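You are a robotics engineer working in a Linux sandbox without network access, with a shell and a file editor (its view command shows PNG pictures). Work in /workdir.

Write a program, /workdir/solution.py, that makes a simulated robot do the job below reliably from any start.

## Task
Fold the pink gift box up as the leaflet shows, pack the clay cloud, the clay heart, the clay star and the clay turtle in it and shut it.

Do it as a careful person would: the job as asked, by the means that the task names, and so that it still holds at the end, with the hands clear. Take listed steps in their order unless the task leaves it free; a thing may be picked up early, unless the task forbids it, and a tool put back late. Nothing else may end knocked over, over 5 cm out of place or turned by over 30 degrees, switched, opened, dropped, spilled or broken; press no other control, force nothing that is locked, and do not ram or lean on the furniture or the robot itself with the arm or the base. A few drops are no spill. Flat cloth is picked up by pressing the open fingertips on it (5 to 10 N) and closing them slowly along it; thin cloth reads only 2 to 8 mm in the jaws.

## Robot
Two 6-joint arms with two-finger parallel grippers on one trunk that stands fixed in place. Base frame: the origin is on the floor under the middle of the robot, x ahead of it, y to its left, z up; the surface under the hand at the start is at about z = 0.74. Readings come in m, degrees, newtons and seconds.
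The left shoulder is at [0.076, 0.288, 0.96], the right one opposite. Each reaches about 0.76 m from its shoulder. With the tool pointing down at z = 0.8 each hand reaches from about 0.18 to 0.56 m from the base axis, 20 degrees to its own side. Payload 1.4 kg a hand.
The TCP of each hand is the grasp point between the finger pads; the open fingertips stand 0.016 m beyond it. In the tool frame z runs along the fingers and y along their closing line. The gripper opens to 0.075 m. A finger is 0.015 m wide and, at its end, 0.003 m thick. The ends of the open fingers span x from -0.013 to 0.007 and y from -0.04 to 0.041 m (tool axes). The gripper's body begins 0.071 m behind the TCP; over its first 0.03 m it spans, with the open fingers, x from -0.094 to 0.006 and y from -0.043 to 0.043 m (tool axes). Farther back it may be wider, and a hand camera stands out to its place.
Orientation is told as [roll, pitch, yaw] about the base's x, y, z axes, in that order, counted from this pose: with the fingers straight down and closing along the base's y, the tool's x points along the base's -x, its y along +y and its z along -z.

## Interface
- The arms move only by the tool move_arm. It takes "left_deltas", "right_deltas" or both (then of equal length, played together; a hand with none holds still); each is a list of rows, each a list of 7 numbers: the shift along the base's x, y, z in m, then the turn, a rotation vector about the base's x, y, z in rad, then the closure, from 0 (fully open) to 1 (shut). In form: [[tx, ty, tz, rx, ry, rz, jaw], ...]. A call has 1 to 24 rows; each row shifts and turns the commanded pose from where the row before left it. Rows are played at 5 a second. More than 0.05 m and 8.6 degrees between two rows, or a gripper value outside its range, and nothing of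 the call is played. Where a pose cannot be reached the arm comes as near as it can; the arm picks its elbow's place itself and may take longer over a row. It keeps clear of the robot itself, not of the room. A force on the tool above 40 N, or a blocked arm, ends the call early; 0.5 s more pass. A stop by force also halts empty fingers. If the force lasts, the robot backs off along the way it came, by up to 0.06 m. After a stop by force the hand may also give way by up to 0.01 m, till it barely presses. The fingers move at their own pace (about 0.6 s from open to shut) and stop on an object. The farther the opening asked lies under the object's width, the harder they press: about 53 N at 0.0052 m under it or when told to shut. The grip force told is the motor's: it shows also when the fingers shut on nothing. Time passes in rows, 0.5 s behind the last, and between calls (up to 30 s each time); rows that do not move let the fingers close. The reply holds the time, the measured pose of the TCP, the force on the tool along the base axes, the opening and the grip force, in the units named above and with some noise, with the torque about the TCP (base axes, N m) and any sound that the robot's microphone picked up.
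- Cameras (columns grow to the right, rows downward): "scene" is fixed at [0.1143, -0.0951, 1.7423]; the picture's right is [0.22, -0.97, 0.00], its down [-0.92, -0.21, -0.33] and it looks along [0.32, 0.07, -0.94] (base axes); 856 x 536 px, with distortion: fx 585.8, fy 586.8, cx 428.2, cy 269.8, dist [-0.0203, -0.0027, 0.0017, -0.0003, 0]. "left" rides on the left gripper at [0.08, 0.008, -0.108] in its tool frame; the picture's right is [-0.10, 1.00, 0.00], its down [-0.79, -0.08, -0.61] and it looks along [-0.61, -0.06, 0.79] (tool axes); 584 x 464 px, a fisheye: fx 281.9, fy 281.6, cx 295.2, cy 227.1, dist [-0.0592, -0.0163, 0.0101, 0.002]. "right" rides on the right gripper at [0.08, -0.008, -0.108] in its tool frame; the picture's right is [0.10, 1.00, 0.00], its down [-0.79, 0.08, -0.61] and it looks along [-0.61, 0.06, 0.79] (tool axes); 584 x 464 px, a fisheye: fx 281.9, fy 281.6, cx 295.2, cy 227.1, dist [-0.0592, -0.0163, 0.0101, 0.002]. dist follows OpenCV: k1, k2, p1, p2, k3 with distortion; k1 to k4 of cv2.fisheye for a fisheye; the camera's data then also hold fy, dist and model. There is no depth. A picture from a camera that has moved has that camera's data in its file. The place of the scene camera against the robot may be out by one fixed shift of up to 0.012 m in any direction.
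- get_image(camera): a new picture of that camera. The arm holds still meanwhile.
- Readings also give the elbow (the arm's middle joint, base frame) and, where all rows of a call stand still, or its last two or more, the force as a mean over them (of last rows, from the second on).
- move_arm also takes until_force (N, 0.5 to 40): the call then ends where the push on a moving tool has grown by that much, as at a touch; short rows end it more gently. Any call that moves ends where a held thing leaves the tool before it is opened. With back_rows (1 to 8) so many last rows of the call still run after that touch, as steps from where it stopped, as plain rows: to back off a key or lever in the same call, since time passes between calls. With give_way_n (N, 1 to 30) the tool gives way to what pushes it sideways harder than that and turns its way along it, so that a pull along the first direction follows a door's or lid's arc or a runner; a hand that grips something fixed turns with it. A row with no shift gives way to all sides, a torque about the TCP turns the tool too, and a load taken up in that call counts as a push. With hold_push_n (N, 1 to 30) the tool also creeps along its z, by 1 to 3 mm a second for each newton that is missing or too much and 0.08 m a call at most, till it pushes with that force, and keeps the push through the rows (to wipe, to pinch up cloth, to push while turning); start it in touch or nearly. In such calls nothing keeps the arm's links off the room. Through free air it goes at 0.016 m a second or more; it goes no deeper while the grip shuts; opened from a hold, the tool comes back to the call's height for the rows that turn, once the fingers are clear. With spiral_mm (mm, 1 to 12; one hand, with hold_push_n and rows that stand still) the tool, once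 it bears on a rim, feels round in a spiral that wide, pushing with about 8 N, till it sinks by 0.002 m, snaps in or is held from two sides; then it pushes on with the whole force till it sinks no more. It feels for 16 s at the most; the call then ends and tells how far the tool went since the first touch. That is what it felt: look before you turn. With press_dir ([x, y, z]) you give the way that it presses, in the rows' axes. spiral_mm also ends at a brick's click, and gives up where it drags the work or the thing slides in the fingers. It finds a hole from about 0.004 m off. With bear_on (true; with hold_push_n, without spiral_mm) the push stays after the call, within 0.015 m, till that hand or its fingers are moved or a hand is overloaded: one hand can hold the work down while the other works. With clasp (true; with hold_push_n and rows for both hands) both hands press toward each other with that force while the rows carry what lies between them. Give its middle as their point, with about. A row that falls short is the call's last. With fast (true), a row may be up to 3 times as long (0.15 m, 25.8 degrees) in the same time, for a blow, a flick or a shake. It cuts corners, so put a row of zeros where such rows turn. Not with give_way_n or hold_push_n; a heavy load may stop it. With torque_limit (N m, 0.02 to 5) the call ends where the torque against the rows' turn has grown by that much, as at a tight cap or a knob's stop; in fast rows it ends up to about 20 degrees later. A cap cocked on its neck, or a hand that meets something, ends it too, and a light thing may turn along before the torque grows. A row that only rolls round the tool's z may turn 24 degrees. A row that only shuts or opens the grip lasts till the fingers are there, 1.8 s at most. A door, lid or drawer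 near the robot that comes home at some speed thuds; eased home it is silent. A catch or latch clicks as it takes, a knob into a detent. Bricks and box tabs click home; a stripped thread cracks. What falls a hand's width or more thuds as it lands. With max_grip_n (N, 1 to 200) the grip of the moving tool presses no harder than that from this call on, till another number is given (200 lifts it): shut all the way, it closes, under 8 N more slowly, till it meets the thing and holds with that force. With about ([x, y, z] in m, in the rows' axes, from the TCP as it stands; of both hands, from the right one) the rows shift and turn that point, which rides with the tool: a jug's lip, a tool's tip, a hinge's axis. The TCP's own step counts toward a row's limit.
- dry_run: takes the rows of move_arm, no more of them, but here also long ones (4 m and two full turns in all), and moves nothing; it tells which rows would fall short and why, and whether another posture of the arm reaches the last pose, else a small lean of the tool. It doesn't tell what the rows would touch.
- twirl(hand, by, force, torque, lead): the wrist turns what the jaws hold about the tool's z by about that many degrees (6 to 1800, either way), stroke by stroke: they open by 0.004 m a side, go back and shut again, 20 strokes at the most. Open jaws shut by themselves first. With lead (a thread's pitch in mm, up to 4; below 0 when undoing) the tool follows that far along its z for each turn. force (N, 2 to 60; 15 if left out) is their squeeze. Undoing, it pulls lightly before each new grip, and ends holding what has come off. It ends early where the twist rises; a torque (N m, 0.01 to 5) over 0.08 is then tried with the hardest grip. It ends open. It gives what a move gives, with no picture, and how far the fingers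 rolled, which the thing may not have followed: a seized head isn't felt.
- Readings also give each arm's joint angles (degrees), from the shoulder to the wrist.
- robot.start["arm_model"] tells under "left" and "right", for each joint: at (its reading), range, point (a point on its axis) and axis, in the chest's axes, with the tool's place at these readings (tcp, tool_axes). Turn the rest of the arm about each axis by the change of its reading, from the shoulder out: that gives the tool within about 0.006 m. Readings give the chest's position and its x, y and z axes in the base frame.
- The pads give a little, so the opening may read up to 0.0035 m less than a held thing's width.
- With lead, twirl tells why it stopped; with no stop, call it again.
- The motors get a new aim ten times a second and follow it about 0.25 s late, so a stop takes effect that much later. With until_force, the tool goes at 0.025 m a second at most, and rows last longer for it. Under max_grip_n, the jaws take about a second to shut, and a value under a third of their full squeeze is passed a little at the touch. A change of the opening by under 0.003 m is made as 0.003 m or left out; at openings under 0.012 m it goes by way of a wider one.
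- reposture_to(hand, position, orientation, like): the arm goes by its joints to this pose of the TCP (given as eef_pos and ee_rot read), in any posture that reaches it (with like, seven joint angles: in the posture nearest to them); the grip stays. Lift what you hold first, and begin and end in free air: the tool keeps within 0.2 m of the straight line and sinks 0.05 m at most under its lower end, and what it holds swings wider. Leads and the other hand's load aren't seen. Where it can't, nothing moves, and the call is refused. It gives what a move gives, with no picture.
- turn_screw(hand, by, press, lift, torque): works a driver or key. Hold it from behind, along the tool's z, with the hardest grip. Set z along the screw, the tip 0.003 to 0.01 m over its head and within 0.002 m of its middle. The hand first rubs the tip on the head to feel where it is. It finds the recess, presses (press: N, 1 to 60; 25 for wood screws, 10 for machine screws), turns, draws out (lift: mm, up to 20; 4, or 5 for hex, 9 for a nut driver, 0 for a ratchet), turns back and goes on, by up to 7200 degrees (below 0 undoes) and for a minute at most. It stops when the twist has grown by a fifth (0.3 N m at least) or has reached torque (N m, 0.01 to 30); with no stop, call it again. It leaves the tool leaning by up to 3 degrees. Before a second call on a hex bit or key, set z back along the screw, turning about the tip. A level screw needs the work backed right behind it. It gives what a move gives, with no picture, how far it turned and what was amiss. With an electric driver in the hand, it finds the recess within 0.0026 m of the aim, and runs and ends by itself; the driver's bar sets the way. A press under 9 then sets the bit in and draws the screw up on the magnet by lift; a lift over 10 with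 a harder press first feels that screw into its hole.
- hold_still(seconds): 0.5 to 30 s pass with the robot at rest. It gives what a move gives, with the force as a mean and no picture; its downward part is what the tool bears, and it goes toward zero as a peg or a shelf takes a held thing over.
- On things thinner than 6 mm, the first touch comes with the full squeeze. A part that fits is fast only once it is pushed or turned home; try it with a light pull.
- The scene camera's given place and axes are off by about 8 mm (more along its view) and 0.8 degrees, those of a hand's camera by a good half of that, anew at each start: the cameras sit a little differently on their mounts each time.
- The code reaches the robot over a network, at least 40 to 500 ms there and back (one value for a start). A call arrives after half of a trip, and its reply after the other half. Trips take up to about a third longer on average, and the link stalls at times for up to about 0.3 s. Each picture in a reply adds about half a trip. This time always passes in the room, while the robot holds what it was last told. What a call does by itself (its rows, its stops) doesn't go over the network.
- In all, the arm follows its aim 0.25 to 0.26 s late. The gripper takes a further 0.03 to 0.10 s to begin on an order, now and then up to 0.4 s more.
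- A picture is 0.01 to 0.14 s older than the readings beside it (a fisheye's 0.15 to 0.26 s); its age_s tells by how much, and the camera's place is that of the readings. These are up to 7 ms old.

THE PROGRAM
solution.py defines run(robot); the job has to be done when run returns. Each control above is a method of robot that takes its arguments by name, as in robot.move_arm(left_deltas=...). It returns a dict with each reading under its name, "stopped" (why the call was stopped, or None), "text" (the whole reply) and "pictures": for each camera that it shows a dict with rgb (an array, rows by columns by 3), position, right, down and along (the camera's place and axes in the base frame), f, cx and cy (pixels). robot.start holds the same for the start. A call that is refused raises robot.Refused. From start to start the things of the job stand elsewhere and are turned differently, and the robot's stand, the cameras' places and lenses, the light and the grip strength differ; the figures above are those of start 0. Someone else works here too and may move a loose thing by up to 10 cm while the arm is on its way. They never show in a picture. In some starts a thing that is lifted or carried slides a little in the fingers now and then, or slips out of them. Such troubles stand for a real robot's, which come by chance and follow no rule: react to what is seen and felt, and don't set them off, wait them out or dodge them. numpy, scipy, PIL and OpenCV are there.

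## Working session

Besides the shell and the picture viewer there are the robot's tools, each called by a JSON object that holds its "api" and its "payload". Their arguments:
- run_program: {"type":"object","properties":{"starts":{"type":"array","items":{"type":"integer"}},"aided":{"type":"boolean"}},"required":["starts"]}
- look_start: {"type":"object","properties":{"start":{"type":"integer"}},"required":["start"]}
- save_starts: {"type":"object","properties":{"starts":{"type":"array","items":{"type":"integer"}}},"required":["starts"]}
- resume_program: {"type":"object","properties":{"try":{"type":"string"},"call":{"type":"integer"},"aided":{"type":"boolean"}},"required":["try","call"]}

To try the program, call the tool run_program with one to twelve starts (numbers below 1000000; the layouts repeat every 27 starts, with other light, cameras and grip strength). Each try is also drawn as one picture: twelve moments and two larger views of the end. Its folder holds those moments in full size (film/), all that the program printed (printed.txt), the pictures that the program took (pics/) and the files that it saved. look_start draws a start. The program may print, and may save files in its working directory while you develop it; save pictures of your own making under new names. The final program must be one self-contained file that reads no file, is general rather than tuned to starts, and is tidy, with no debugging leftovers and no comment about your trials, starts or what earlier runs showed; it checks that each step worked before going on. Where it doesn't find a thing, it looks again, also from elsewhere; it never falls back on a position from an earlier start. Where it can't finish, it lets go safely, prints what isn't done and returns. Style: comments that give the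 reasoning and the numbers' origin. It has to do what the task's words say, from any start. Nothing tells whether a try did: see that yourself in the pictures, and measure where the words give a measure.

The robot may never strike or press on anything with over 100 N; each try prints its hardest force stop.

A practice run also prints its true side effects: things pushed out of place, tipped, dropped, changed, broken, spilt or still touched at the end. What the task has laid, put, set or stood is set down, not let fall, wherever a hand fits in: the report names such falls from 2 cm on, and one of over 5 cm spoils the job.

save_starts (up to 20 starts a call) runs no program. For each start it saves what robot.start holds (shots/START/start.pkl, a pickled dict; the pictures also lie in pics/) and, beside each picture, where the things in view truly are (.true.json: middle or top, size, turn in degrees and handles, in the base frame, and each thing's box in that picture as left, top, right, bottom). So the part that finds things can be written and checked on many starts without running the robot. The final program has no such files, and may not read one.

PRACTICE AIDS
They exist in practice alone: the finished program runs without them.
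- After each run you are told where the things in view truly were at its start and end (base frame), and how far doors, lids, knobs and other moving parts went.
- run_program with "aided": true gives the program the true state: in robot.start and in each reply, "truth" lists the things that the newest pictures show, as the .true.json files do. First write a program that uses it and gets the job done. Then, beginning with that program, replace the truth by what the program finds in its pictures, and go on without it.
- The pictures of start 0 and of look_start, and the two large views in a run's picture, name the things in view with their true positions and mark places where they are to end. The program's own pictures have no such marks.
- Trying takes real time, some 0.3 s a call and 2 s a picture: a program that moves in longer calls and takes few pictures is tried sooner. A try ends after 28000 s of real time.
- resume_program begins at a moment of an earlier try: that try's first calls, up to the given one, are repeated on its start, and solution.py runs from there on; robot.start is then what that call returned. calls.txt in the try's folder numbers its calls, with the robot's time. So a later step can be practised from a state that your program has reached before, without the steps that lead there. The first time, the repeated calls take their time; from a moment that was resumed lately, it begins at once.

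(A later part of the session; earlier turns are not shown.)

```bash
cd /workdir; cat src/e_work.py
```

```text
# ---------------------------------------------------------------------------
# Choosing how and where to do a piece of work, and bringing the card there
# ---------------------------------------------------------------------------
HOVER = 0.045  # a hand comes in from this far behind its grip
SIDES = ("left side", "right side")
AROUND = 0.045  # opening of jaws that go round a panel


def places_around(frame):
    """A grid of places (x, y, heading) where both hands reach the box's floor, and the index of this frame in it."""
    axes = []
    for here, low, high in zip(frame[:2, 3], (0.29, -0.17), (0.55, 0.13)):
        axes.append(here + 0.02 * np.arange(min(0, np.ceil((low - here) / 0.02)), max(0, (high - here) // 0.02) + 1))
    axes.append(flat_place(frame)[2] + np.arange(-150, 151, 10))
    index = tuple(np.abs(axis - here).argmin() for axis, here in zip(axes, flat_place(frame)))
    return np.stack(np.meshgrid(*axes, indexing="ij"), -1), index


def flood(free, start):
    """How many steps lead from the start to each free node of a grid."""
    steps = np.full(free.shape, np.inf)
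    steps[start] = 0
    while True:
        farther = np.where(free, np.minimum(steps, ndimage.minimum_filter(steps, 3, mode="nearest") + 1), steps)
        if (farther == steps).all():
            return steps
        steps = farther


def pinch(name, along, out, slant, flip):
    """A grip on a panel, in the axes of the flat blank, so far along its crease and out from it.

    The hand comes from the panel's free end, slanted toward the crease's y; flip tells on which side its camera is.
    """
    sin, cos = sincos(slant)
    x, z = flip * np.array([-sin, cos, 0]), -np.array([cos, sin, 0])
    return PANELS[name].axes @ pose(np.column_stack([x, np.cross(z, x), z]), [out, along, 0]) @ shift(-TIP)


def upright(tip, yaw, lean=0.0, toward=None):
    """Fingers down at a point; they lean to the camera's side, or toward a given heading."""
    toward = yaw + 180 if toward is None else toward
    tilt = about(UP, toward) @ about(LEFT, lean) @ about(UP, yaw - toward)
    return pose(tilt @ TOOL_DOWN, tip) @ shift(-TIP)


def parking(arm):
    """Out of the card's and the other hand's way."""
    return upright([0.25, 0.32 * arm.side, 0.95], 10 * arm.side, 5)


class Way:
    """One way for one hand to take part in a piece of work: its poses, in the axes of the card's place."""

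    def __init__(self, arm, tools, shapes, opening=0.003, touches=(), cost=0.0, **details):
        self.arm, self.shapes, self.touches, self.cost = arm, shapes, touches, cost
        self.tools = np.broadcast_to(tools, (len(shapes), 4, 4))
        self.openings = np.broadcast_to(opening, len(shapes))
        self.wall = None
        self.loads = []  # aims with the forces that the hand will use, where these are large
        self.__dict__.update(details)


Plan = collections.namedtuple("Plan", "score way helper frame node slides")


class Worker(Sight):
    """Margins are shares of what is ample: 1 is all that one could wish, 0 is touch or the end of reach."""

    def __init__(self, robot):
        super().__init__(robot)
        self.locked = False  # whether the inner wall's tabs have clicked into the floor
        self.chance = np.random.default_rng(0)
        self.fickle = 0.0  # how much chance there is in a choice; more after a failure

    def figure_balls(self, but=None):
        return np.array([(*figure.place, figure.radius) for name, figure in self.figures.items()
                         if name != but and name not in self.taken]).reshape(-1, 4)

    def margin(self, arm, tools):
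        """Of reach, and of room toward stand, leaflet, wall and table."""
        margin = np.atleast_1d(arm.spare(tools) / 15)
        good = margin > 0
        places, radii = apply(np.reshape(tools, margin.shape + (4, 4))[good], BULK[:, :3]), BULK[:, 3]
        margin[good] = np.min([margin[good], (from_stand(places) - radii).min(-1) / 0.025,
                               (self.from_room(places) - radii).min(-1) / 0.04,
                               (places[..., 2] - radii - TABLE)[:, :-1].min(-1) / 0.015], 0)
        return np.minimum(margin, 1)

    def card_margin(self, shapes, frames):
        """How clear the card, in these shapes, is of leaflet, figures and stand in each of these places."""
        rims = np.vstack([shape.rims() for shape in shapes])
        outline = rims[cv2.convexHull(rims[:, :2].astype("float32"), returnPoints=False)[:, 0]]
        outline = np.linspace(outline, np.roll(outline, 1, 0), 4, endpoint=False).reshape(-1, 3)
        points = apply(frames, outline)
        margin = np.minimum(self.from_room(points).min(-1), points[..., 0].min(-1) - 0.1) / 0.02
        if rims[:, 2].max() > 0.12:
            margin = np.minimum(margin, apply(frames, rims[rims[:, 2] > 0.12])[..., 0].min(-1) / 0.02 - STAND[0] / 0.02)
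        for *place, radius in self.figure_balls():
            local = apply(inverse(frames), np.array(place))
            margin = np.minimum(margin, (cdist(local[:, :2], rims[:, :2]).min(1) - radius) / 0.02)
        return np.minimum(margin, 1)

    def own_margin(self, way):
        """Of the hand toward the card. Fingertips have to come near it, so they count as thinner."""
        margin = 1.0
        for tool, shape, opening in zip(way.tools, way.shapes, way.openings):
            hand = hand_balls(opening)
            hand[:, 3] -= np.interp(hand[:, 2], [-0.045, -0.015], [0, 0.009])
            margin = min(margin, shape.clearance(moved(hand, tool), way.touches) / 0.012)
        return margin

    def margins(self, way, frames):
        margin = np.full(len(frames), self.own_margin(way))
        for tool in np.unique(way.tools, axis=0):
            good = margin > 0
            if good.any():
                margin[good] = np.minimum(margin[good], self.margin(way.arm, frames[good] @ tool))
        return margin

    def joint_margin(self, ways, shapes, frame):
        """Of whole arms toward each other, the card and the figures."""
        margin = 1
        for number, shape in enumerate(shapes):
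            # A way with one pose keeps it; one with fewer poses than there are shapes has left by then.
            arms = [way.arm.balls(way.arm.solve(frame @ way.tools[number % len(way.tools)])[0],
                                  hand_balls(way.openings[number % len(way.tools)]))
                    for way in ways if not 1 < len(way.tools) <= number]
            for balls in arms:
                # Fingers are meant to come near the card; their roots may lie against it.
                stout = moved(balls[balls[:, 3] > 0.0095], inverse(frame))
                stout[:, 3] -= 0.009 * (stout[:, 3] < 0.013)
                margin = min(margin, shape.clearance(stout) / 0.012, apart(balls, self.figure_balls()) / 0.01)
            if len(arms) == 2:
                margin = min(margin, (apart(*arms) - 0.01) / 0.04)
        if all(way.loads for way in ways) and margin > 0:
            # The robot keeps the poses that are asked for apart, and under a load these lie far beyond the true ones.
            for aims in itertools.product(ways[0].loads, ways[1].loads[:1]):
                arms = [way.arm.balls(way.arm.bearing(aim.within(frame)) + way.arm.offsets, hand_balls(way.openings[0]))
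                        for way, aim in zip(ways, aims)]
                margin = min(margin, apart(*arms) / 0.08)
        return margin

    def robot_allows(self, ways, frame):
        """The robot keeps its arms farther apart than their shapes need, and goes by the poses asked for; ask it."""
        aims = [way.loads or [Aim(tool) for tool in way.tools] for way in ways]
        count = len(aims[0]) if ways[1].loads or len(aims[1]) == 1 else min(map(len, aims))
        rows = {}
        for way, some in zip(ways, aims):
            arm = way.arm
            tools = [arm.command] + [arm.chain.forward(arm.bearing(aim.within(frame)))[0]
                                     for aim in [Aim(way.tools[0])] + [some[n if len(some) >= count else 0] for n in range(count)]]
            rows[arm.name + "_deltas"] = [[*map(float, gap(a, b)), 0.5] for a, b in zip(tools, tools[1:])]
        try:
            text = self.robot.dry_run(**rows)["text"]
        except self.robot.Refused:
            return True
        return "other arm" not in text or "(row 1:" in text

    def slides(self, grips):
        """For each of these grips that can be had now: in how many steps it slides the card to each place."""
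        shape, (places, here) = self.shape(), places_around(self.card.frame)
        frames = place_at(*np.moveaxis(places, -1, 0))
        room = self.card_margin([shape], frames.reshape(-1, 4, 4)).reshape(places.shape[:3])
        roomy = room >= min(0.3, room[here] - 0.1)
        found = []
        for way in grips:
            tools = [way.tools[0], backed(way.tools[0], HOVER)]
            taking = Way(way.arm, tools, [shape] * 2, 0.036, way.touches)
            if way.cost == 0 or min(self.margins(taking, frames[here][None])[0],
                                    self.joint_margin([taking], taking.shapes, frames[here])) > 0.2:
                reach = np.full(room.shape, -np.inf)
                reach[roomy] = self.margin(way.arm, frames[roomy] @ way.tools[0])
                found.append((way, flood(reach >= min(0.3, reach[here] - 0.1), here), reach))
        return found

    def choose(self, ways, helps=(), slides=()):
        """The best of these ways, the best help by the other hand, and the best place that the card can be slid to."""
        places, here = places_around(self.card.frame)
        steps = np.min([flood(np.zeros(places.shape[:3], bool), here)] + [slide[1] for slide in slides], 0)
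        nodes = np.argwhere(steps < np.inf)
        frames = place_at(*places[tuple(nodes.T)].T)
        room = self.card_margin([s for way in ways[:1] + ways[-1:] for s in way.shapes], frames) if slides else np.ones(1)
        nodes, frames, room = nodes[room > 0], frames[room > 0], room[room > 0]
        # Sliding the card far costs time and is a risk; so is a new grip.
        away = norm(nodes - here)
        toll = 0.018 * away + 0.04 * (away > 0) + self.fickle * self.chance.random(len(nodes))

        def rated(candidates):
            found = [(way, np.minimum(room, self.margins(way, frames))) for way in candidates]
            return [(way, margin, way.cost + self.fickle * self.chance.random())
                    for way, margin in found if margin.max(initial=0) > 0]

        options = []
        helpers = rated(helps) if helps else [(None, room, 0)]
        for (way, first, cost), (helper, second, more) in itertools.product(rated(ways), helpers):
            if helper is None or helper.arm is not way.arm:
                margin = np.minimum(first, second)
                best = np.argmax(np.where(margin > 0, margin - toll, -9))
                if margin[best] > 0:
                    options.append((margin[best], toll[best] + cost + more, way, helper, best))
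        checked = []
        for margin, cost, way, helper, best in sorted(options, key=lambda option: option[1] - option[0])[:1200]:
            if sum(plan.score >= margin - cost for plan in checked) >= 12:
                break
            margin = min(margin, self.joint_margin([way, helper] if helper else [way], way.shapes, frames[best]))
            if margin > 0:
                checked.append(Plan(margin - cost, way, helper, frames[best], tuple(nodes[best]), slides))
        for plan in sorted(checked, key=lambda plan: -plan.score)[:40]:
            if plan.helper is None or self.robot_allows([plan.way, plan.helper], plan.frame):
                return plan
        raise Trouble("no way to reach it")

    def shape(self):
        """The card as it is, in the axes of its place."""
        return Card(np.eye(4), self.card.angles)

    def wall_grips(self, walls, shapes=None, arms=None):
        """Ways to hold the card by a standing wall; the present one is the cheapest."""
        shapes = shapes or [self.shape()]
        grips = []
        for arm, wall, along, slant, flip in itertools.product(
                arms or self.arms, walls, (-0.025, 0.025), (-42, -28, -12, 12, 28, 42), (1, -1)):
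            if flip * slant > -20:
                grips.append((arm, wall, pinch(wall, along, 0.026, slant, flip), 0.15))
        if self.holder and self.holder.wall in walls and self.holder.arm in (arms or self.arms):
            grips.append((self.holder.arm, self.holder.wall, self.holder.grip, 0))
        return [Way(arm, [shape.frames[wall] @ grip for shape in shapes], shapes, 0.009 if wall == "front" else 0.003,
                    [wall] + ["rim", "inner", "left front ear", "right front ear"] * (wall == "front"),
                    cost, wall=wall, grip=grip) for arm, wall, grip, cost in grips]

    def any_slides(self):
        walls = ["front"] * self.locked + [name for name in SIDES if self.card.angles[name] > 45]
        return self.slides(self.wall_grips(walls))

    def travel(self, arm, tool, opening=None, load=()):
        """Through free air, by the joints, to a pose in the base frame; load is what the hand holds, as balls."""
        end, spare = arm.solve(tool)
        if spare < 0:
            raise Trouble(f"the {arm.name} hand cannot reach that far")
        if opening is not None:
            arm.wanted_opening = opening
        hand = np.vstack([hand_balls(arm.wanted_opening), *load])
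        other, figures = self.other(arm).balls(), self.figure_balls()

        def clearance(joints):
            balls = arm.balls(joints, hand)
            places, radii = balls[:, :3], balls[:, 3]
            stand = np.where(places[:, 2] - radii < 1.0, from_stand(places), 1)  # the upper arm rises from it
            fixed = np.min([places[:, 2] - TABLE, stand, self.from_room(places) - 0.005], 0) - radii
            return min(fixed.min(), apart(balls, figures),
                       apart(balls, other) - 0.03, self.card.clearance(balls) if self.card else 1)

        if clearance(end) < -0.025:
            raise Trouble(f"there is no room for the {arm.name} hand")
        path, arm.trim = [arm.goal + arm.offsets], np.zeros(6)
        for joints in route(arm, end, clearance)[1:]:
            count = 1 + int(np.abs((joints - path[-1]) / [0.08, 0.08, 0.09, 0.11, 0.11, 0.13]).max())
            path += list(np.linspace(path[-1], joints, count + 1)[1:])
        self.move({arm: [Aim(tool) for tool in arm.chain.forward(np.array(path[1:]))[0]]}, step=0.045, rest=1)
        arm.rebase()

    def park(self, *arms):
        for arm in arms:
            if norm(gap(arm.aim.tool, parking(arm))[:3]) > 0.03:
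                self.travel(arm, parking(arm))

    def on_card(self, aim):
        return (aim if isinstance(aim, Aim) else Aim(aim)).within(self.card.frame)

    def hover(self, arm, tool, opening):
        """Goes to a pose in the card's axes and looks; follows the card if it proves to be elsewhere."""
        for _ in range(3):
            self.travel(arm, self.card.frame @ tool, opening)
            self.look(arm)
            if norm(gap(arm.tool, self.card.frame @ tool)[:3]) < 0.02:
                return
        raise Trouble("the card is not where it was seen")

    def clamp(self, arm, aim=None):
        """Shuts the jaws on card. Empty they read 0, on one ply 2.3 mm."""
        arm.wanted_opening = 0
        self.move({arm: aim or arm.aim}, step=0.004, rest=4, max_grip_n=50)
        self.check_grip(arm)

    @staticmethod
    def check_grip(arm):
        if not 0.001 < arm.opening < 0.013:
            raise Trouble(f"the {arm.name} hand has no hold of the card")

    def open_and_leave(self, arm):
        self.move({arm: Aim(arm.aim.tool, opening=arm.wanted_opening)})
        self.jaws(arm, np.clip(arm.opening + 0.014, 0.03, OPEN))
        tools = [backed(arm.aim.tool, distance) for distance in (0.015, 0.03, HOVER)]
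        self.move({arm: [Aim(tool) for tool in tools if arm.spare(tool) > 0] or arm.aim}, step=0.015)

    def let_go(self):
        if self.holder:
            arm, self.holder = self.holder.arm, None
            self.open_and_leave(arm)
            self.believe(self.card)

    def take(self, way):
        if not (self.holder and self.holder.arm is way.arm and np.array_equal(self.holder.grip, way.grip)):
            self.let_go()
            self.park(self.other(way.arm))
            self.hover(way.arm, backed(self.shape().frames[way.wall] @ way.grip, HOVER), 0.036)
            self.move({way.arm: Aim(self.card.frames[way.wall] @ way.grip)})
            self.settle(way.arm, 0.003)
            self.clamp(way.arm)
            self.holder = way

    def bring(self, plan):
        """Slides the card to the plan's place by a wall, if it is not there; then the helper takes its wall."""
        places, here = places_around(self.card.frame)
        if plan.node != here:
            def toll(slide):
                way, steps, reach = slide
                keeps = plan.helper and plan.helper.wall == way.wall and plan.helper.arm is way.arm \
                    and np.array_equal(plan.helper.grip, way.grip)
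                return 0.02 * steps[plan.node] + way.cost - 0.15 * bool(keeps) - 0.5 * min(reach[here], reach[plan.node])

            way, steps, _ = min((slide for slide in plan.slides if slide[1][plan.node] < np.inf), key=toll)
            path = [plan.node]
            while steps[path[0]] > 0:
                # Back through the flood, as near to the straight line as it allows.
                count, node = steps[path[0]], np.array(path[0])
                before = [other for other in np.argwhere(steps == count - 1) if np.abs(other - node).max() == 1]
                path.insert(0, tuple(min(before, key=lambda other: norm(
                    other - here - (plan.node - np.array(here)) * (count - 1) / steps[plan.node]))))
            self.take(way)
            self.park(self.other(way.arm))
            held = inverse(self.card.frame) @ way.arm.aim.tool
            self.move({way.arm: [Aim(place_at(*places[node]) @ held) for node in path[1:]]}, step=0.02, rest=1)
            self.believe(self.card.at(plan.frame), 0.008)
            self.check_grip(way.arm)
        if plan.helper and plan.helper.wall:
            self.take(plan.helper)

    def presses(self, spots, shapes, newtons):
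        """Ways to hold the floor down with shut fingertips."""
        flat = [name for name in NAMES if all(abs(shape.frames[name][2, 2]) > 0.99 for shape in shapes)]
        leans = [(0, 0)] + list(itertools.product((18, 34), range(0, 360, 45)))
        tools = [(upright([*spot, 0.005], yaw, lean, toward), lean)
                 for spot, yaw, (lean, toward) in itertools.product(spots, range(0, 360, 45), leans)]
        return [Way(arm, tool, shapes, 0, flat, lean / 300, loads=[Aim(tool, -newtons * UP)])
                for arm in self.arms for tool, lean in tools]

    def press(self, way):
        self.hover(way.arm, backed(way.tools[0], 0.025), 0)
        self.move({way.arm: [self.on_card(way.tools[0]), self.on_card(way.loads[-1])]}, step=0.007)

    def lift_off(self, arm):
        self.move({arm: [Aim(arm.aim.tool), Aim(backed(arm.aim.tool, 0.025))]})
```

```bash
cd /workdir; cat src/f_steps.py
```

```text
# ---------------------------------------------------------------------------
# The leaflet's steps
# ---------------------------------------------------------------------------
SQUEEZE = 12.5  # N along a side against its cut edge
DWELL = 7  # s; a crease takes about this long to keep what it can of a fold


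def ray(degrees):
    """In crease axes: the way that a panel points at this angle."""
    sin, cos = sincos(degrees)
    return np.array([cos, 0, sin])


class Stance:
    """Poses of a hand whose jaws open across a crease of the floor, in the card's axes."""

    def __init__(self, name, facing, lean, along=0.0):
        self.name, self.axes = name, PANELS[name].axes
        self.facing, self.lean, self.along = facing, lean, along

    def aim(self, place, rise, finger=0.0, force=(0, 0, 0), opening=None):
        """Puts a fingertip at a place in the crease's axes; the hand rises from it at this angle.

        finger: -1 for the outer finger, 1 for the inner one, 0 for the middle between them.
        """
        sin, cos = sincos(self.lean)
        z = self.facing * LEFT * sin - ray(rise) * cos
        x = -self.facing * LEFT * cos - ray(rise) * sin
        y = np.cross(z, x)
        # A leaning finger touches with its corner on the camera's side.
        point = TIP + [0.006 * (self.lean > 0), finger * (opening or 0) / 2 * (y @ ray(rise + 90)), 0]
        tool = pose(np.column_stack([x, y, z]), place + self.along * LEFT) @ shift(-point)
        return Aim(tool, force, point, opening).within(self.axes)

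    def at_edge(self, angle, force=(0, 0, 0), off=(0, 0, 0)):
        """The outer finger against a side's cut edge."""
        return self.aim(0.0515 * ray(angle) - CARD / 2 * ray(angle + 90) + off, 80 + 0.3 * angle, -1, force, 0.025)

    def lifts(self, squeeze):
        """Friction on the edge holds half of the squeeze; the crease yields to 5 N there."""
        return [self.at_edge(0, (-6, 0, -3)), self.at_edge(0, (-squeeze, 0, -1.5))] + [
            self.at_edge(angle, min(angle / 3, 4.8) * ray(angle + 90) - squeeze * ray(angle)) for angle in (6, 15, 28, 40)]

    def under(self, out, angle):
        """The outer finger under the panel; the hand cannot lie much flatter than 42 degrees."""
        return self.aim(out * ray(angle) - CARD / 2 * ray(angle + 90), max(42, angle), -1,
                        max(0, angle - 10) / 10 * ray(angle + 90), 0.025)


def curl(stance, turned):
    """The inner finger rolls rim and inner wall over by this angle, while the outer one closes in on the front."""
    front = np.interp(turned, [90, 165], [82, 88])
    place = (0.051 * ray(front) + 0.007 * ray(front + min(turned, 90)) + 0.027 * ray(front + turned)
             - CARD / 2 * ray(front + turned + 90) + 0.003 * max(0, 1 - turned / 90) * AHEAD)
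    rise = np.interp(turned, [30, 90, 130, 180], [78, 68, 72, 90])
    wall = CARD / 2 + place[2] * sincos(front)[1]
    opening = (wall - place[0]) / sincos(rise)[0] + np.interp(turned, [60, 105], [0.02, 0])
    return stance.aim(place, rise, 1, opening=min(0.05, opening))


def heave(stance, angle):
    """The inner finger pushes the front up. So near the rim, the front's crease gives before the weaker ones."""
    return stance.aim(0.078 * ray(angle) - 0.0045 * ray(angle + 90), np.interp(angle, [25, 87], [58, 78]), 1,
                      opening=np.interp(angle, [25, 60], [0.02, 0.04]))


def lid_at(shape, swing):
    """As the lid is pushed, the back wall goes first, till it meets the ears."""
    return shape.bent({"back": min(swing, 88), "lid": max(0, swing - 88)})


def fork(stance, shape, swing, push=0.0):
    """The outer finger on the lid and the inner one on the flap, so that the bend between them cannot get away.

    push is the force along the lid toward its crease; it bends the flap in and keeps the box on the table.
    """
    lid = inverse(stance.axes) @ lid_at(shape, swing).axes("lid")
    rise = np.interp(swing, [105, 160, 167, 176], [60, 112, 116, 84])
    place = apply(lid, np.array([0.155, 0, -CARD / 2])) - 0.032 * ray(min(swing, 180) if swing > rise else rise)
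    opening = np.interp(swing, [100, 113, 167, 176], [0.07, 0.045, 0.043, 0.05])
    # Either crease takes 0.24 N m at most; the finger is 0.12 m from the lid's.
    force = np.interp(swing, [shape.angles["back"], 88, 100], [0, 1.4, 1.9])
    return stance.aim(place, rise, -1, force * lid[:3, 2] - push * lid[:3, 0], opening)


class Folder(Worker):
    def lift_edge(self, way, helper):
        """Bends a flat side up by its cut edge, far enough that it stays off the table."""
        arm, stance, hold = way.arm, way.first, helper.arm.aim
        lifts = [self.on_card(aim) for aim in stance.lifts(SQUEEZE + 8 * self.fickle)]
        self.move({arm: [self.on_card(stance.at_edge(0, (0, 0, -down), (0.009, 0, above)))
                         for down, above in ((0, 0.003), (3, 0))]}, step=0.005)
        # The table's friction alone would not hold the blank against the squeeze.
        self.move({arm: lifts[:2], helper.arm: hold.pushing(hold.force - 0.3 * lifts[1].force)}, step=0.005)
        self.move({arm: lifts[2:]}, step=0.003, rest=5)
        missed = norm(apply(arm.tool, arm.point) - apply(arm.aim.tool, arm.point))
        self.move({arm: [arm.aim.pushing((0, 0, 0)), self.on_card(stance.at_edge(0, off=(0.012, 0, 0.035)))],
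                   helper.arm: hold})
        if missed > 0.025:
            raise Trouble(f"the {stance.name} has slipped off the finger")
        self.believe(self.card.bent({stance.name: kept(38)}))

    def first_side(self):
        """Nothing stands up yet to be gripped: one hand holds the floor down, the other picks at a side's edge."""
        shape, ways = self.shape(), []
        for arm, name, facing, lean in itertools.product(self.arms, SIDES, (1, -1), (38, 28, 18)):
            first, second = Stance(name, facing, 0 if lean > 30 else 15), Stance(name, facing, lean)
            loads = first.lifts(SQUEEZE + 4)[1::2] + [second.under(0.022, 55)]
            aims = [loads[0], loads[2], second.under(0.066, 5), loads[3]]
            ways.append(Way(arm, [aim.tool for aim in aims], [shape] * 4, 0.025, NAMES, (38 - lean) / 100,
                            first=first, second=second, loads=loads))
        helps = self.presses([(0, -0.03), (0, 0.03)], [shape], 24)
        for way in helps:
            way.loads = [way.loads[0].pushing([0, -4 * np.sign(apply(way.tools[0], TIP)[1]), -24])] + way.loads
        _, way, helper, *_ = self.choose(ways, helps)
        arm, stance, name = way.arm, way.second, way.first.name
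        self.park(arm)
        self.press(helper)
        self.hover(arm, way.first.at_edge(0, off=(0.009, 0, 0.015)).tool, 0.025)
        if self.card.angles[name] < 13:
            self.lift_edge(way, helper)
        self.travel(arm, self.card.frame @ shift(0.008 * UP) @ stance.under(0.066, 5).tool)
        self.settle(arm)
        self.move({arm: [self.on_card(stance.under(out, angle)) for out, angle in (
            (0.06, 5), (0.044, 6), (0.039, 17), (0.035, 27), (0.03, 37), (0.024, 47), (0.022, 55))]}, step=0.007)
        self.believe(self.card.bent({name: kept(55)}))
        self.clamp(arm, self.on_card(stance.aim(0.022 * ray(55), 55)))
        self.lift_off(helper.arm)
        self.fold_side(arm, name, 55)

    def fold_side(self, arm, name, now):
        """Folds a pinched side far over, so that it rests upright; the table bears the floor."""
        self.believe(self.card.bent({name: now}))
        grip = inverse(self.card.frames[name]) @ arm.aim.tool
        self.holder = Way(arm, np.eye(4), [self.shape()], wall=name, grip=grip)
        self.park(self.other(arm))
        # The side lags some 5 degrees behind the hand. It must not rest beyond upright, or the inner wall hits it.
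        top, rest = 145, kept(140)
        shapes = [self.shape().bent({name: angle}) for angle in (now, rest, 115, top)]
        way = Way(arm, [shape.frames[name] @ grip for shape in shapes], shapes, touches=NAMES, wall=name, grip=grip)
        self.bring(self.choose([way], slides=self.slides([way])))

        def aims(first, last, down):
            return [Aim(self.card.bent({name: angle}).frames[name] @ grip, -down * UP)
                    for angle in np.linspace(first, last, 9)[1:]]

        self.move({arm: aims(now, top, 3)})
        self.wait(DWELL)
        self.move({arm: aims(top, rest, 1) + aims(rest, rest, 0)[:1]}, step=0.016)
        self.check_grip(arm)
        self.believe(self.card.bent({name: rest}), 0.008)

    def pinch_ways(self, name, grips, paths, costs=None, twisted=False):
        """Each grip on a panel with each path of shapes. If twisted, the hand comes turned as for the second shape."""
        ways = []
        for shapes, cost in zip(paths, costs or [0] * len(paths)):
            frames = np.array([shape.frames[name] for shape in shapes])
            result = {fold: angle for fold, angle in shapes[-1].angles.items() if angle != self.card.angles[fold]}
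            for grip in grips:
                tools = frames @ grip
                if twisted:
                    tools[0] = shift(apply(tools[0], TIP) - apply(tools[1], TIP)) @ tools[1]
                tools = [backed(tools[0], HOVER), *tools, backed(tools[-1], HOVER)]
                openings = [AROUND] * 2 + [0.003] * (len(shapes) - 1) + [0.03]
                ways += [Way(arm, tools, [shapes[0], *shapes, shapes[-1]], openings, [name], cost, name=name, grip=grip,
                             twisted=twisted, tilted=shapes[0].frame[2, 2] < 0.999, result=result) for arm in self.arms]
        return ways

    def follow(self, way, shapes, **options):
        """Leads the pinched panel through these shapes; the holding hand keeps the floor on the table."""
        fine = [a.toward(b, share) for a, b in zip(shapes, shapes[1:]) for share in (0.25, 0.5, 0.75, 1)]
        self.move({way.arm: [self.on_card(shape.frames[way.name] @ way.grip) for shape in fine],
                   self.holder.arm: [self.holding(shape) for shape in fine]}, **options)
        self.check_grip(way.arm)

    def note_hold(self):
        """A look may have shifted the card as believed; the holding hand is not to drag it after."""
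        self.holder.actual = inverse(self.card.frames[self.holder.wall]) @ self.holder.arm.aim.tool

    def holding(self, shape):
        down = 3 * (shape.frame[2, 2] > 0.999)
        return self.on_card(Aim(shape.frames[self.holder.wall] @ self.holder.actual, -down * UP))

    def pinch_first(self, way):
        """Takes a panel between the fingers; gives the shapes that it is to go through from there."""
        arm, shape = way.arm, self.shape()
        self.move({self.holder.arm: self.holder.arm.aim.pushing(-3 * UP)})
        self.hover(arm, way.tools[0], OPEN if way.tilted else AROUND)
        self.note_hold()
        # A panel that lies on the table is got at by tilting the card with the holding hand.
        if way.tilted:
            self.move({self.holder.arm: [self.holding(shape.toward(way.shapes[0], share)) for share in (0.25, 0.5, 0.75, 1)]})
        self.move({arm: [self.on_card(tool) for tool in way.tools[:2]]})
        self.settle(arm, 0.003)
        self.clamp(arm, self.on_card(way.tools[1 + way.twisted]))
        return way.shapes[1 + way.twisted:-1]

    def plan_crease(self, ways, walls, slides=None):
        return self.choose(ways, self.wall_grips(walls, ways[0].shapes if ways[0].tilted else None),
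                           slides or self.any_slides())

    def crease(self, plan):
        """Pinches a panel, leads it through its path, dwells at the last but one shape and lets it go at the last."""
        way = plan.way
        self.bring(plan)
        shapes = self.pinch_first(way)
        self.follow(way, shapes[:-1], step=0.016)
        self.wait(DWELL)
        self.follow(way, shapes[-2:], step=0.022)
        self.open_and_leave(way.arm)
        self.believe(self.card.bent(way.result), 0.005)
        self.look(way.arm)

    def second_side(self, name):
        """The hand on the first side tilts the blank, so that the other can pinch the second side in the air."""
        first = SIDES[name == SIDES[0]]
        shape, edge = self.shape(), PANELS[first]
        # The soft first crease lets the blank droop by some 7 degrees.
        tilted = Card(hinge(edge.crease * [1, 1, 0], edge.axis, -24), shape.angles | {first: shape.angles[first] - 7})
        shapes = [tilted, tilted.toward(shape.bent({name: 55}), 0.5), shape.bent({name: 55})]
        grips = [pinch(name, 0, 0.026, slant, np.sign(slant)) for slant in (-38, -28, -18, 18, 28, 38)]
        plan = self.plan_crease(self.pinch_ways(name, grips, [shapes]), [first])
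        way = plan.way
        self.bring(plan)
        self.follow(way, self.pinch_first(way))
        self.move({way.arm: way.arm.aim.pushing(-3 * UP)})
        self.let_go()
        self.fold_side(way.arm, name, 55)

    def side(self, name):
        if self.card.angles[name] > 35:
            grips = [way for way in self.wall_grips([name]) if abs(way.grip[2, 3]) < 1]
            way = max(grips, key=lambda way: self.margins(way, self.card.frame[None])[0])
            self.take(way)
            self.fold_side(way.arm, name, self.card.angles[name])
        else:
            self.second_side(name)

    def ears(self, names):
        """Step 3: folds whichever of these ears is the easiest to get at."""
        shape, slides, plans = self.shape(), self.any_slides(), []
        for name in names:
            # The back wall jams on ears that stand out; the front is rolled over them with more force.
            now, top = shape.angles[name], 152 if "back" in name else 142
            outer = np.sign(PANELS[name].axis[1] * -PANELS[name].crease[1])  # which way the ear's top edge lies
            grips = [pinch(name, 0, 0.04, outer * slant, outer * flip)
                     for slant, flip in ((90, 1), (102, 1), (114, 1), (78, 1), (66, 1), (62, -1), (50, -1))]
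            twists = (0, 15, 28)
            paths = [[shape.bent({name: angle}) for angle in (now, now + twist, 90, top, kept(top))] for twist in twists]
            ways = self.pinch_ways(name, grips, paths, [twist / 200 for twist in twists], twisted=True)
            with contextlib.suppress(Trouble):
                plans.append(self.plan_crease(ways, [side for side in SIDES if side != PANELS[name].parent], slides))
        if not plans:
            raise Trouble("no way to reach an ear")
        self.crease(max(plans, key=lambda plan: plan.score))

    def raise_front(self):
        """Step 4. The hand on a side lifts the blank's front end, so that the other can pinch the front by a corner."""
        shape = self.shape()
        shapes = [shape.bent({"front": angle}).at(hinge(np.array([0.33, 0, 0]), LEFT, pitch))
                  for angle, pitch in ((shape.angles["front"], 9), (30, 5), (55, 0), (78, 0), (kept(72), 0))]
        grips = [pinch("front", 0.054 * s, 0.032, slant * s, flip)
                 for s in (1, -1) for slant in (30, 38, 46, 54) for flip in (1, -1)]
        ways = self.pinch_ways("front", grips, [shapes])
        for way in ways:
            way.touches = ["front", "rim", "inner"]
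        self.crease(self.plan_crease(ways, SIDES))

    def front(self):
        """Step 5: rim and inner wall roll over the ears, and the tabs click."""
        shape, ways = self.shape(), []
        up = shape.bent({"front": 85})
        over = shape.bent({"front": 88, "rim": 90, "inner": 90})
        for arm, facing, lean, along in itertools.product(self.arms, (1, -1), (0, 14, 26), (-0.02, 0, 0.02)):
            stance = Stance("front", facing, lean, along)
            aims = [heave(stance, 30).within(shift(-0.04 * AHEAD)),
                    curl(stance, 30), curl(stance, 90), curl(stance, 180), stance.aim(0.07 * UP, 90, opening=0)]
            ways.append(Way(arm, [aim.tool for aim in aims], [shape, up, up, over, over],
                            [aim.opening for aim in aims], NAMES, abs(along) + lean / 400, stance=stance))
        plan = self.choose(ways, self.presses([(0.02, -0.025), (0.02, 0.025)], [shape], 20), self.any_slides())
        way, helper, arm, stance = plan.way, plan.helper, plan.way.arm, plan.way.stance
        self.bring(plan)
        self.let_go()
        self.park(arm)
        self.press(helper)
        self.hover(arm, way.tools[0], way.openings[0])
        force, self.heard = np.zeros(3), ""
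        self.believe(self.card.bent({"front": kept(85)}))
        for aim in [heave(stance, angle) for angle in (32, 50, 65, 77, 87)] + [
                curl(stance, turned) for turned in range(30, 181, 15)]:
            force = self.steer(arm, self.on_card(aim), force)
        # The tabs drag on the floor; pulling upward frees them while the jaws squeeze the wall together.
        arm.wanted_opening = 0
        self.move({arm: arm.aim.pushing(4 * UP)}, rest=5, max_grip_n=60)
        if not 0.005 < arm.opening < 0.018:
            raise Trouble("the inner wall is not rolled in")
        self.believe(over.at(self.card.frame))
        self.open_and_leave(arm)
        self.look(arm)
        for _ in range(2):
            self.move({arm: self.on_card(stance.aim(np.array([-0.0035, 0, 0.066]), 90, opening=0))}, rest=2)
            self.settle(arm)
            self.move({arm: [self.on_card(stance.aim(np.array([-0.0035, 0, 0.053]), 90, 0, -push * UP))
                             for push in (0, 8, 14, 20)]}, step=0.005, rest=2)
            self.lift_off(arm)
            if "click" in self.heard:
                break
        else:
            raise Trouble("the tabs have not clicked")
        self.locked = True
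        self.lift_off(helper.arm)
        self.believe(self.card.bent({name: 89 for name in FOLDS if name.endswith(("side", "front ear"))} | {"front": 90}))

    def back(self):
        """Step 6. The hand on the front wall tilts the tray, so that the other can pinch the lid's far end."""
        shape = self.shape()
        flat = shape.angles["back"] + shape.angles["lid"] < 15
        start = shape.at(hinge(np.array([-0.083, 0, 0]), -LEFT, 15)) if flat else shape
        shapes = [start, shape.bent({"back": 26}), shape.bent({"back": 60}), shape.bent({"back": 90}),
                  shape.bent({"back": kept(88)})]
        grips = [pinch("flap", along, 0.012, slant, flip) for along in (-0.03, 0.03)
                 for slant in (-75, -55, -35, -15, 15, 35, 55, 75) for flip in (1, -1)]
        ways = self.pinch_ways("flap", grips, [shapes])
        for way in ways:
            way.touches = ["flap", "lid"]
        self.crease(self.plan_crease(ways, ["front"]))

    def lid_flap(self, name, top):
        """Step 7. The pinch also leads the springy lid, so that the wrist can reach the whole way."""
        shape, now, back = self.shape(), self.card.angles[name], self.card.angles["back"]
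        if name == "flap":
            grips = [pinch(name, along, 0.024, slant, flip) for along in (-0.03, 0, 0.03)
                     for slant in (-45, -30, -15, 0, 15, 30, 45) for flip in (1, -1)]
        else:
            end = PANELS[name].axis[0]  # along the crease, which way the lid's end lies
            grips = [pinch(name, -end * along, 0.026, -end * slant, flip)
                     for along, slant in ((0.04, 85), (0.04, 70), (0.04, 55), (0.03, 35), (0, 0)) for flip in (1, -1)]
        paths, costs = [], []
        for first, last in itertools.product((-25, 0, 18), repeat=2):
            steps = [(now, 0), (now + 8, 0), (now + 20, first), (85, (first + last) / 2), (top, last), (kept(top), 0)]
            paths.append([shape.bent({name: angle, "back": back + more}) for angle, more in steps])
            costs.append((abs(first) + abs(last)) / 400)
        self.crease(self.plan_crease(self.pinch_ways(name, grips, paths, costs, twisted=True), ["front"]))

    def shut(self):
        """Step 8. One hand holds the front wall till the lid is well past upright; the other does the rest alone."""
        shape = self.shape()
        first = shape.angles["back"] + shape.angles["lid"]
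        swings = [first - 8, first, 70, 95, 115, 140, 165, 178]
        shapes = [lid_at(shape, max(swing, first)) for swing in swings]
        ways = []
        for arm, facing, lean, along in itertools.product(self.arms, (1, -1), (0, 12, 24, 36), (-0.02, 0.02)):
            stance = Stance("back", facing, lean, along)
            aims = [fork(stance, shape, swing) for swing in swings]
            ways.append(Way(arm, [aim.tool for aim in aims], shapes, [aim.opening for aim in aims], NAMES,
                            lean / 300, stance=stance))
        plan = self.choose(ways, self.wall_grips(["front"], shapes[:5]), self.any_slides())
        arm, stance = plan.way.arm, plan.way.stance
        self.bring(plan)

        def lead(swings, pushes):
            return [self.on_card(fork(stance, shape, swing, push)) for swing, push in zip(swings, pushes)]

        self.move({self.holder.arm: self.holder.arm.aim.pushing(-3 * UP)})
        self.hover(arm, backed(plan.way.tools[0], 0.02), 0.07)
        swings = np.linspace(first - 8, 115, 12)
        self.move({arm: lead(swings, np.interp(swings, [105, 115], [0, 3]))})
        self.believe(lid_at(shape, 115).at(self.card.frame))
        holder = self.holder.arm
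        self.let_go()
        self.park(holder)
        swings = np.linspace(120, 158, 6)
        self.move({arm: lead(swings, np.interp(swings, [120, 158], [3, 2]))}, step=0.008)
        self.move({arm: lead([162, 165, 168], [2.5] * 3)}, step=0.004)
        self.move({arm: lead([172, 176, 179], [1, 0, 0])}, step=0.005)
        self.move({arm: arm.aim.pushing(-14 * UP)}, rest=2)
        self.wait(DWELL)
        self.lift_off(arm)
        self.believe(lid_at(shape, 178).at(self.card.frame))
        self.look(arm)
```

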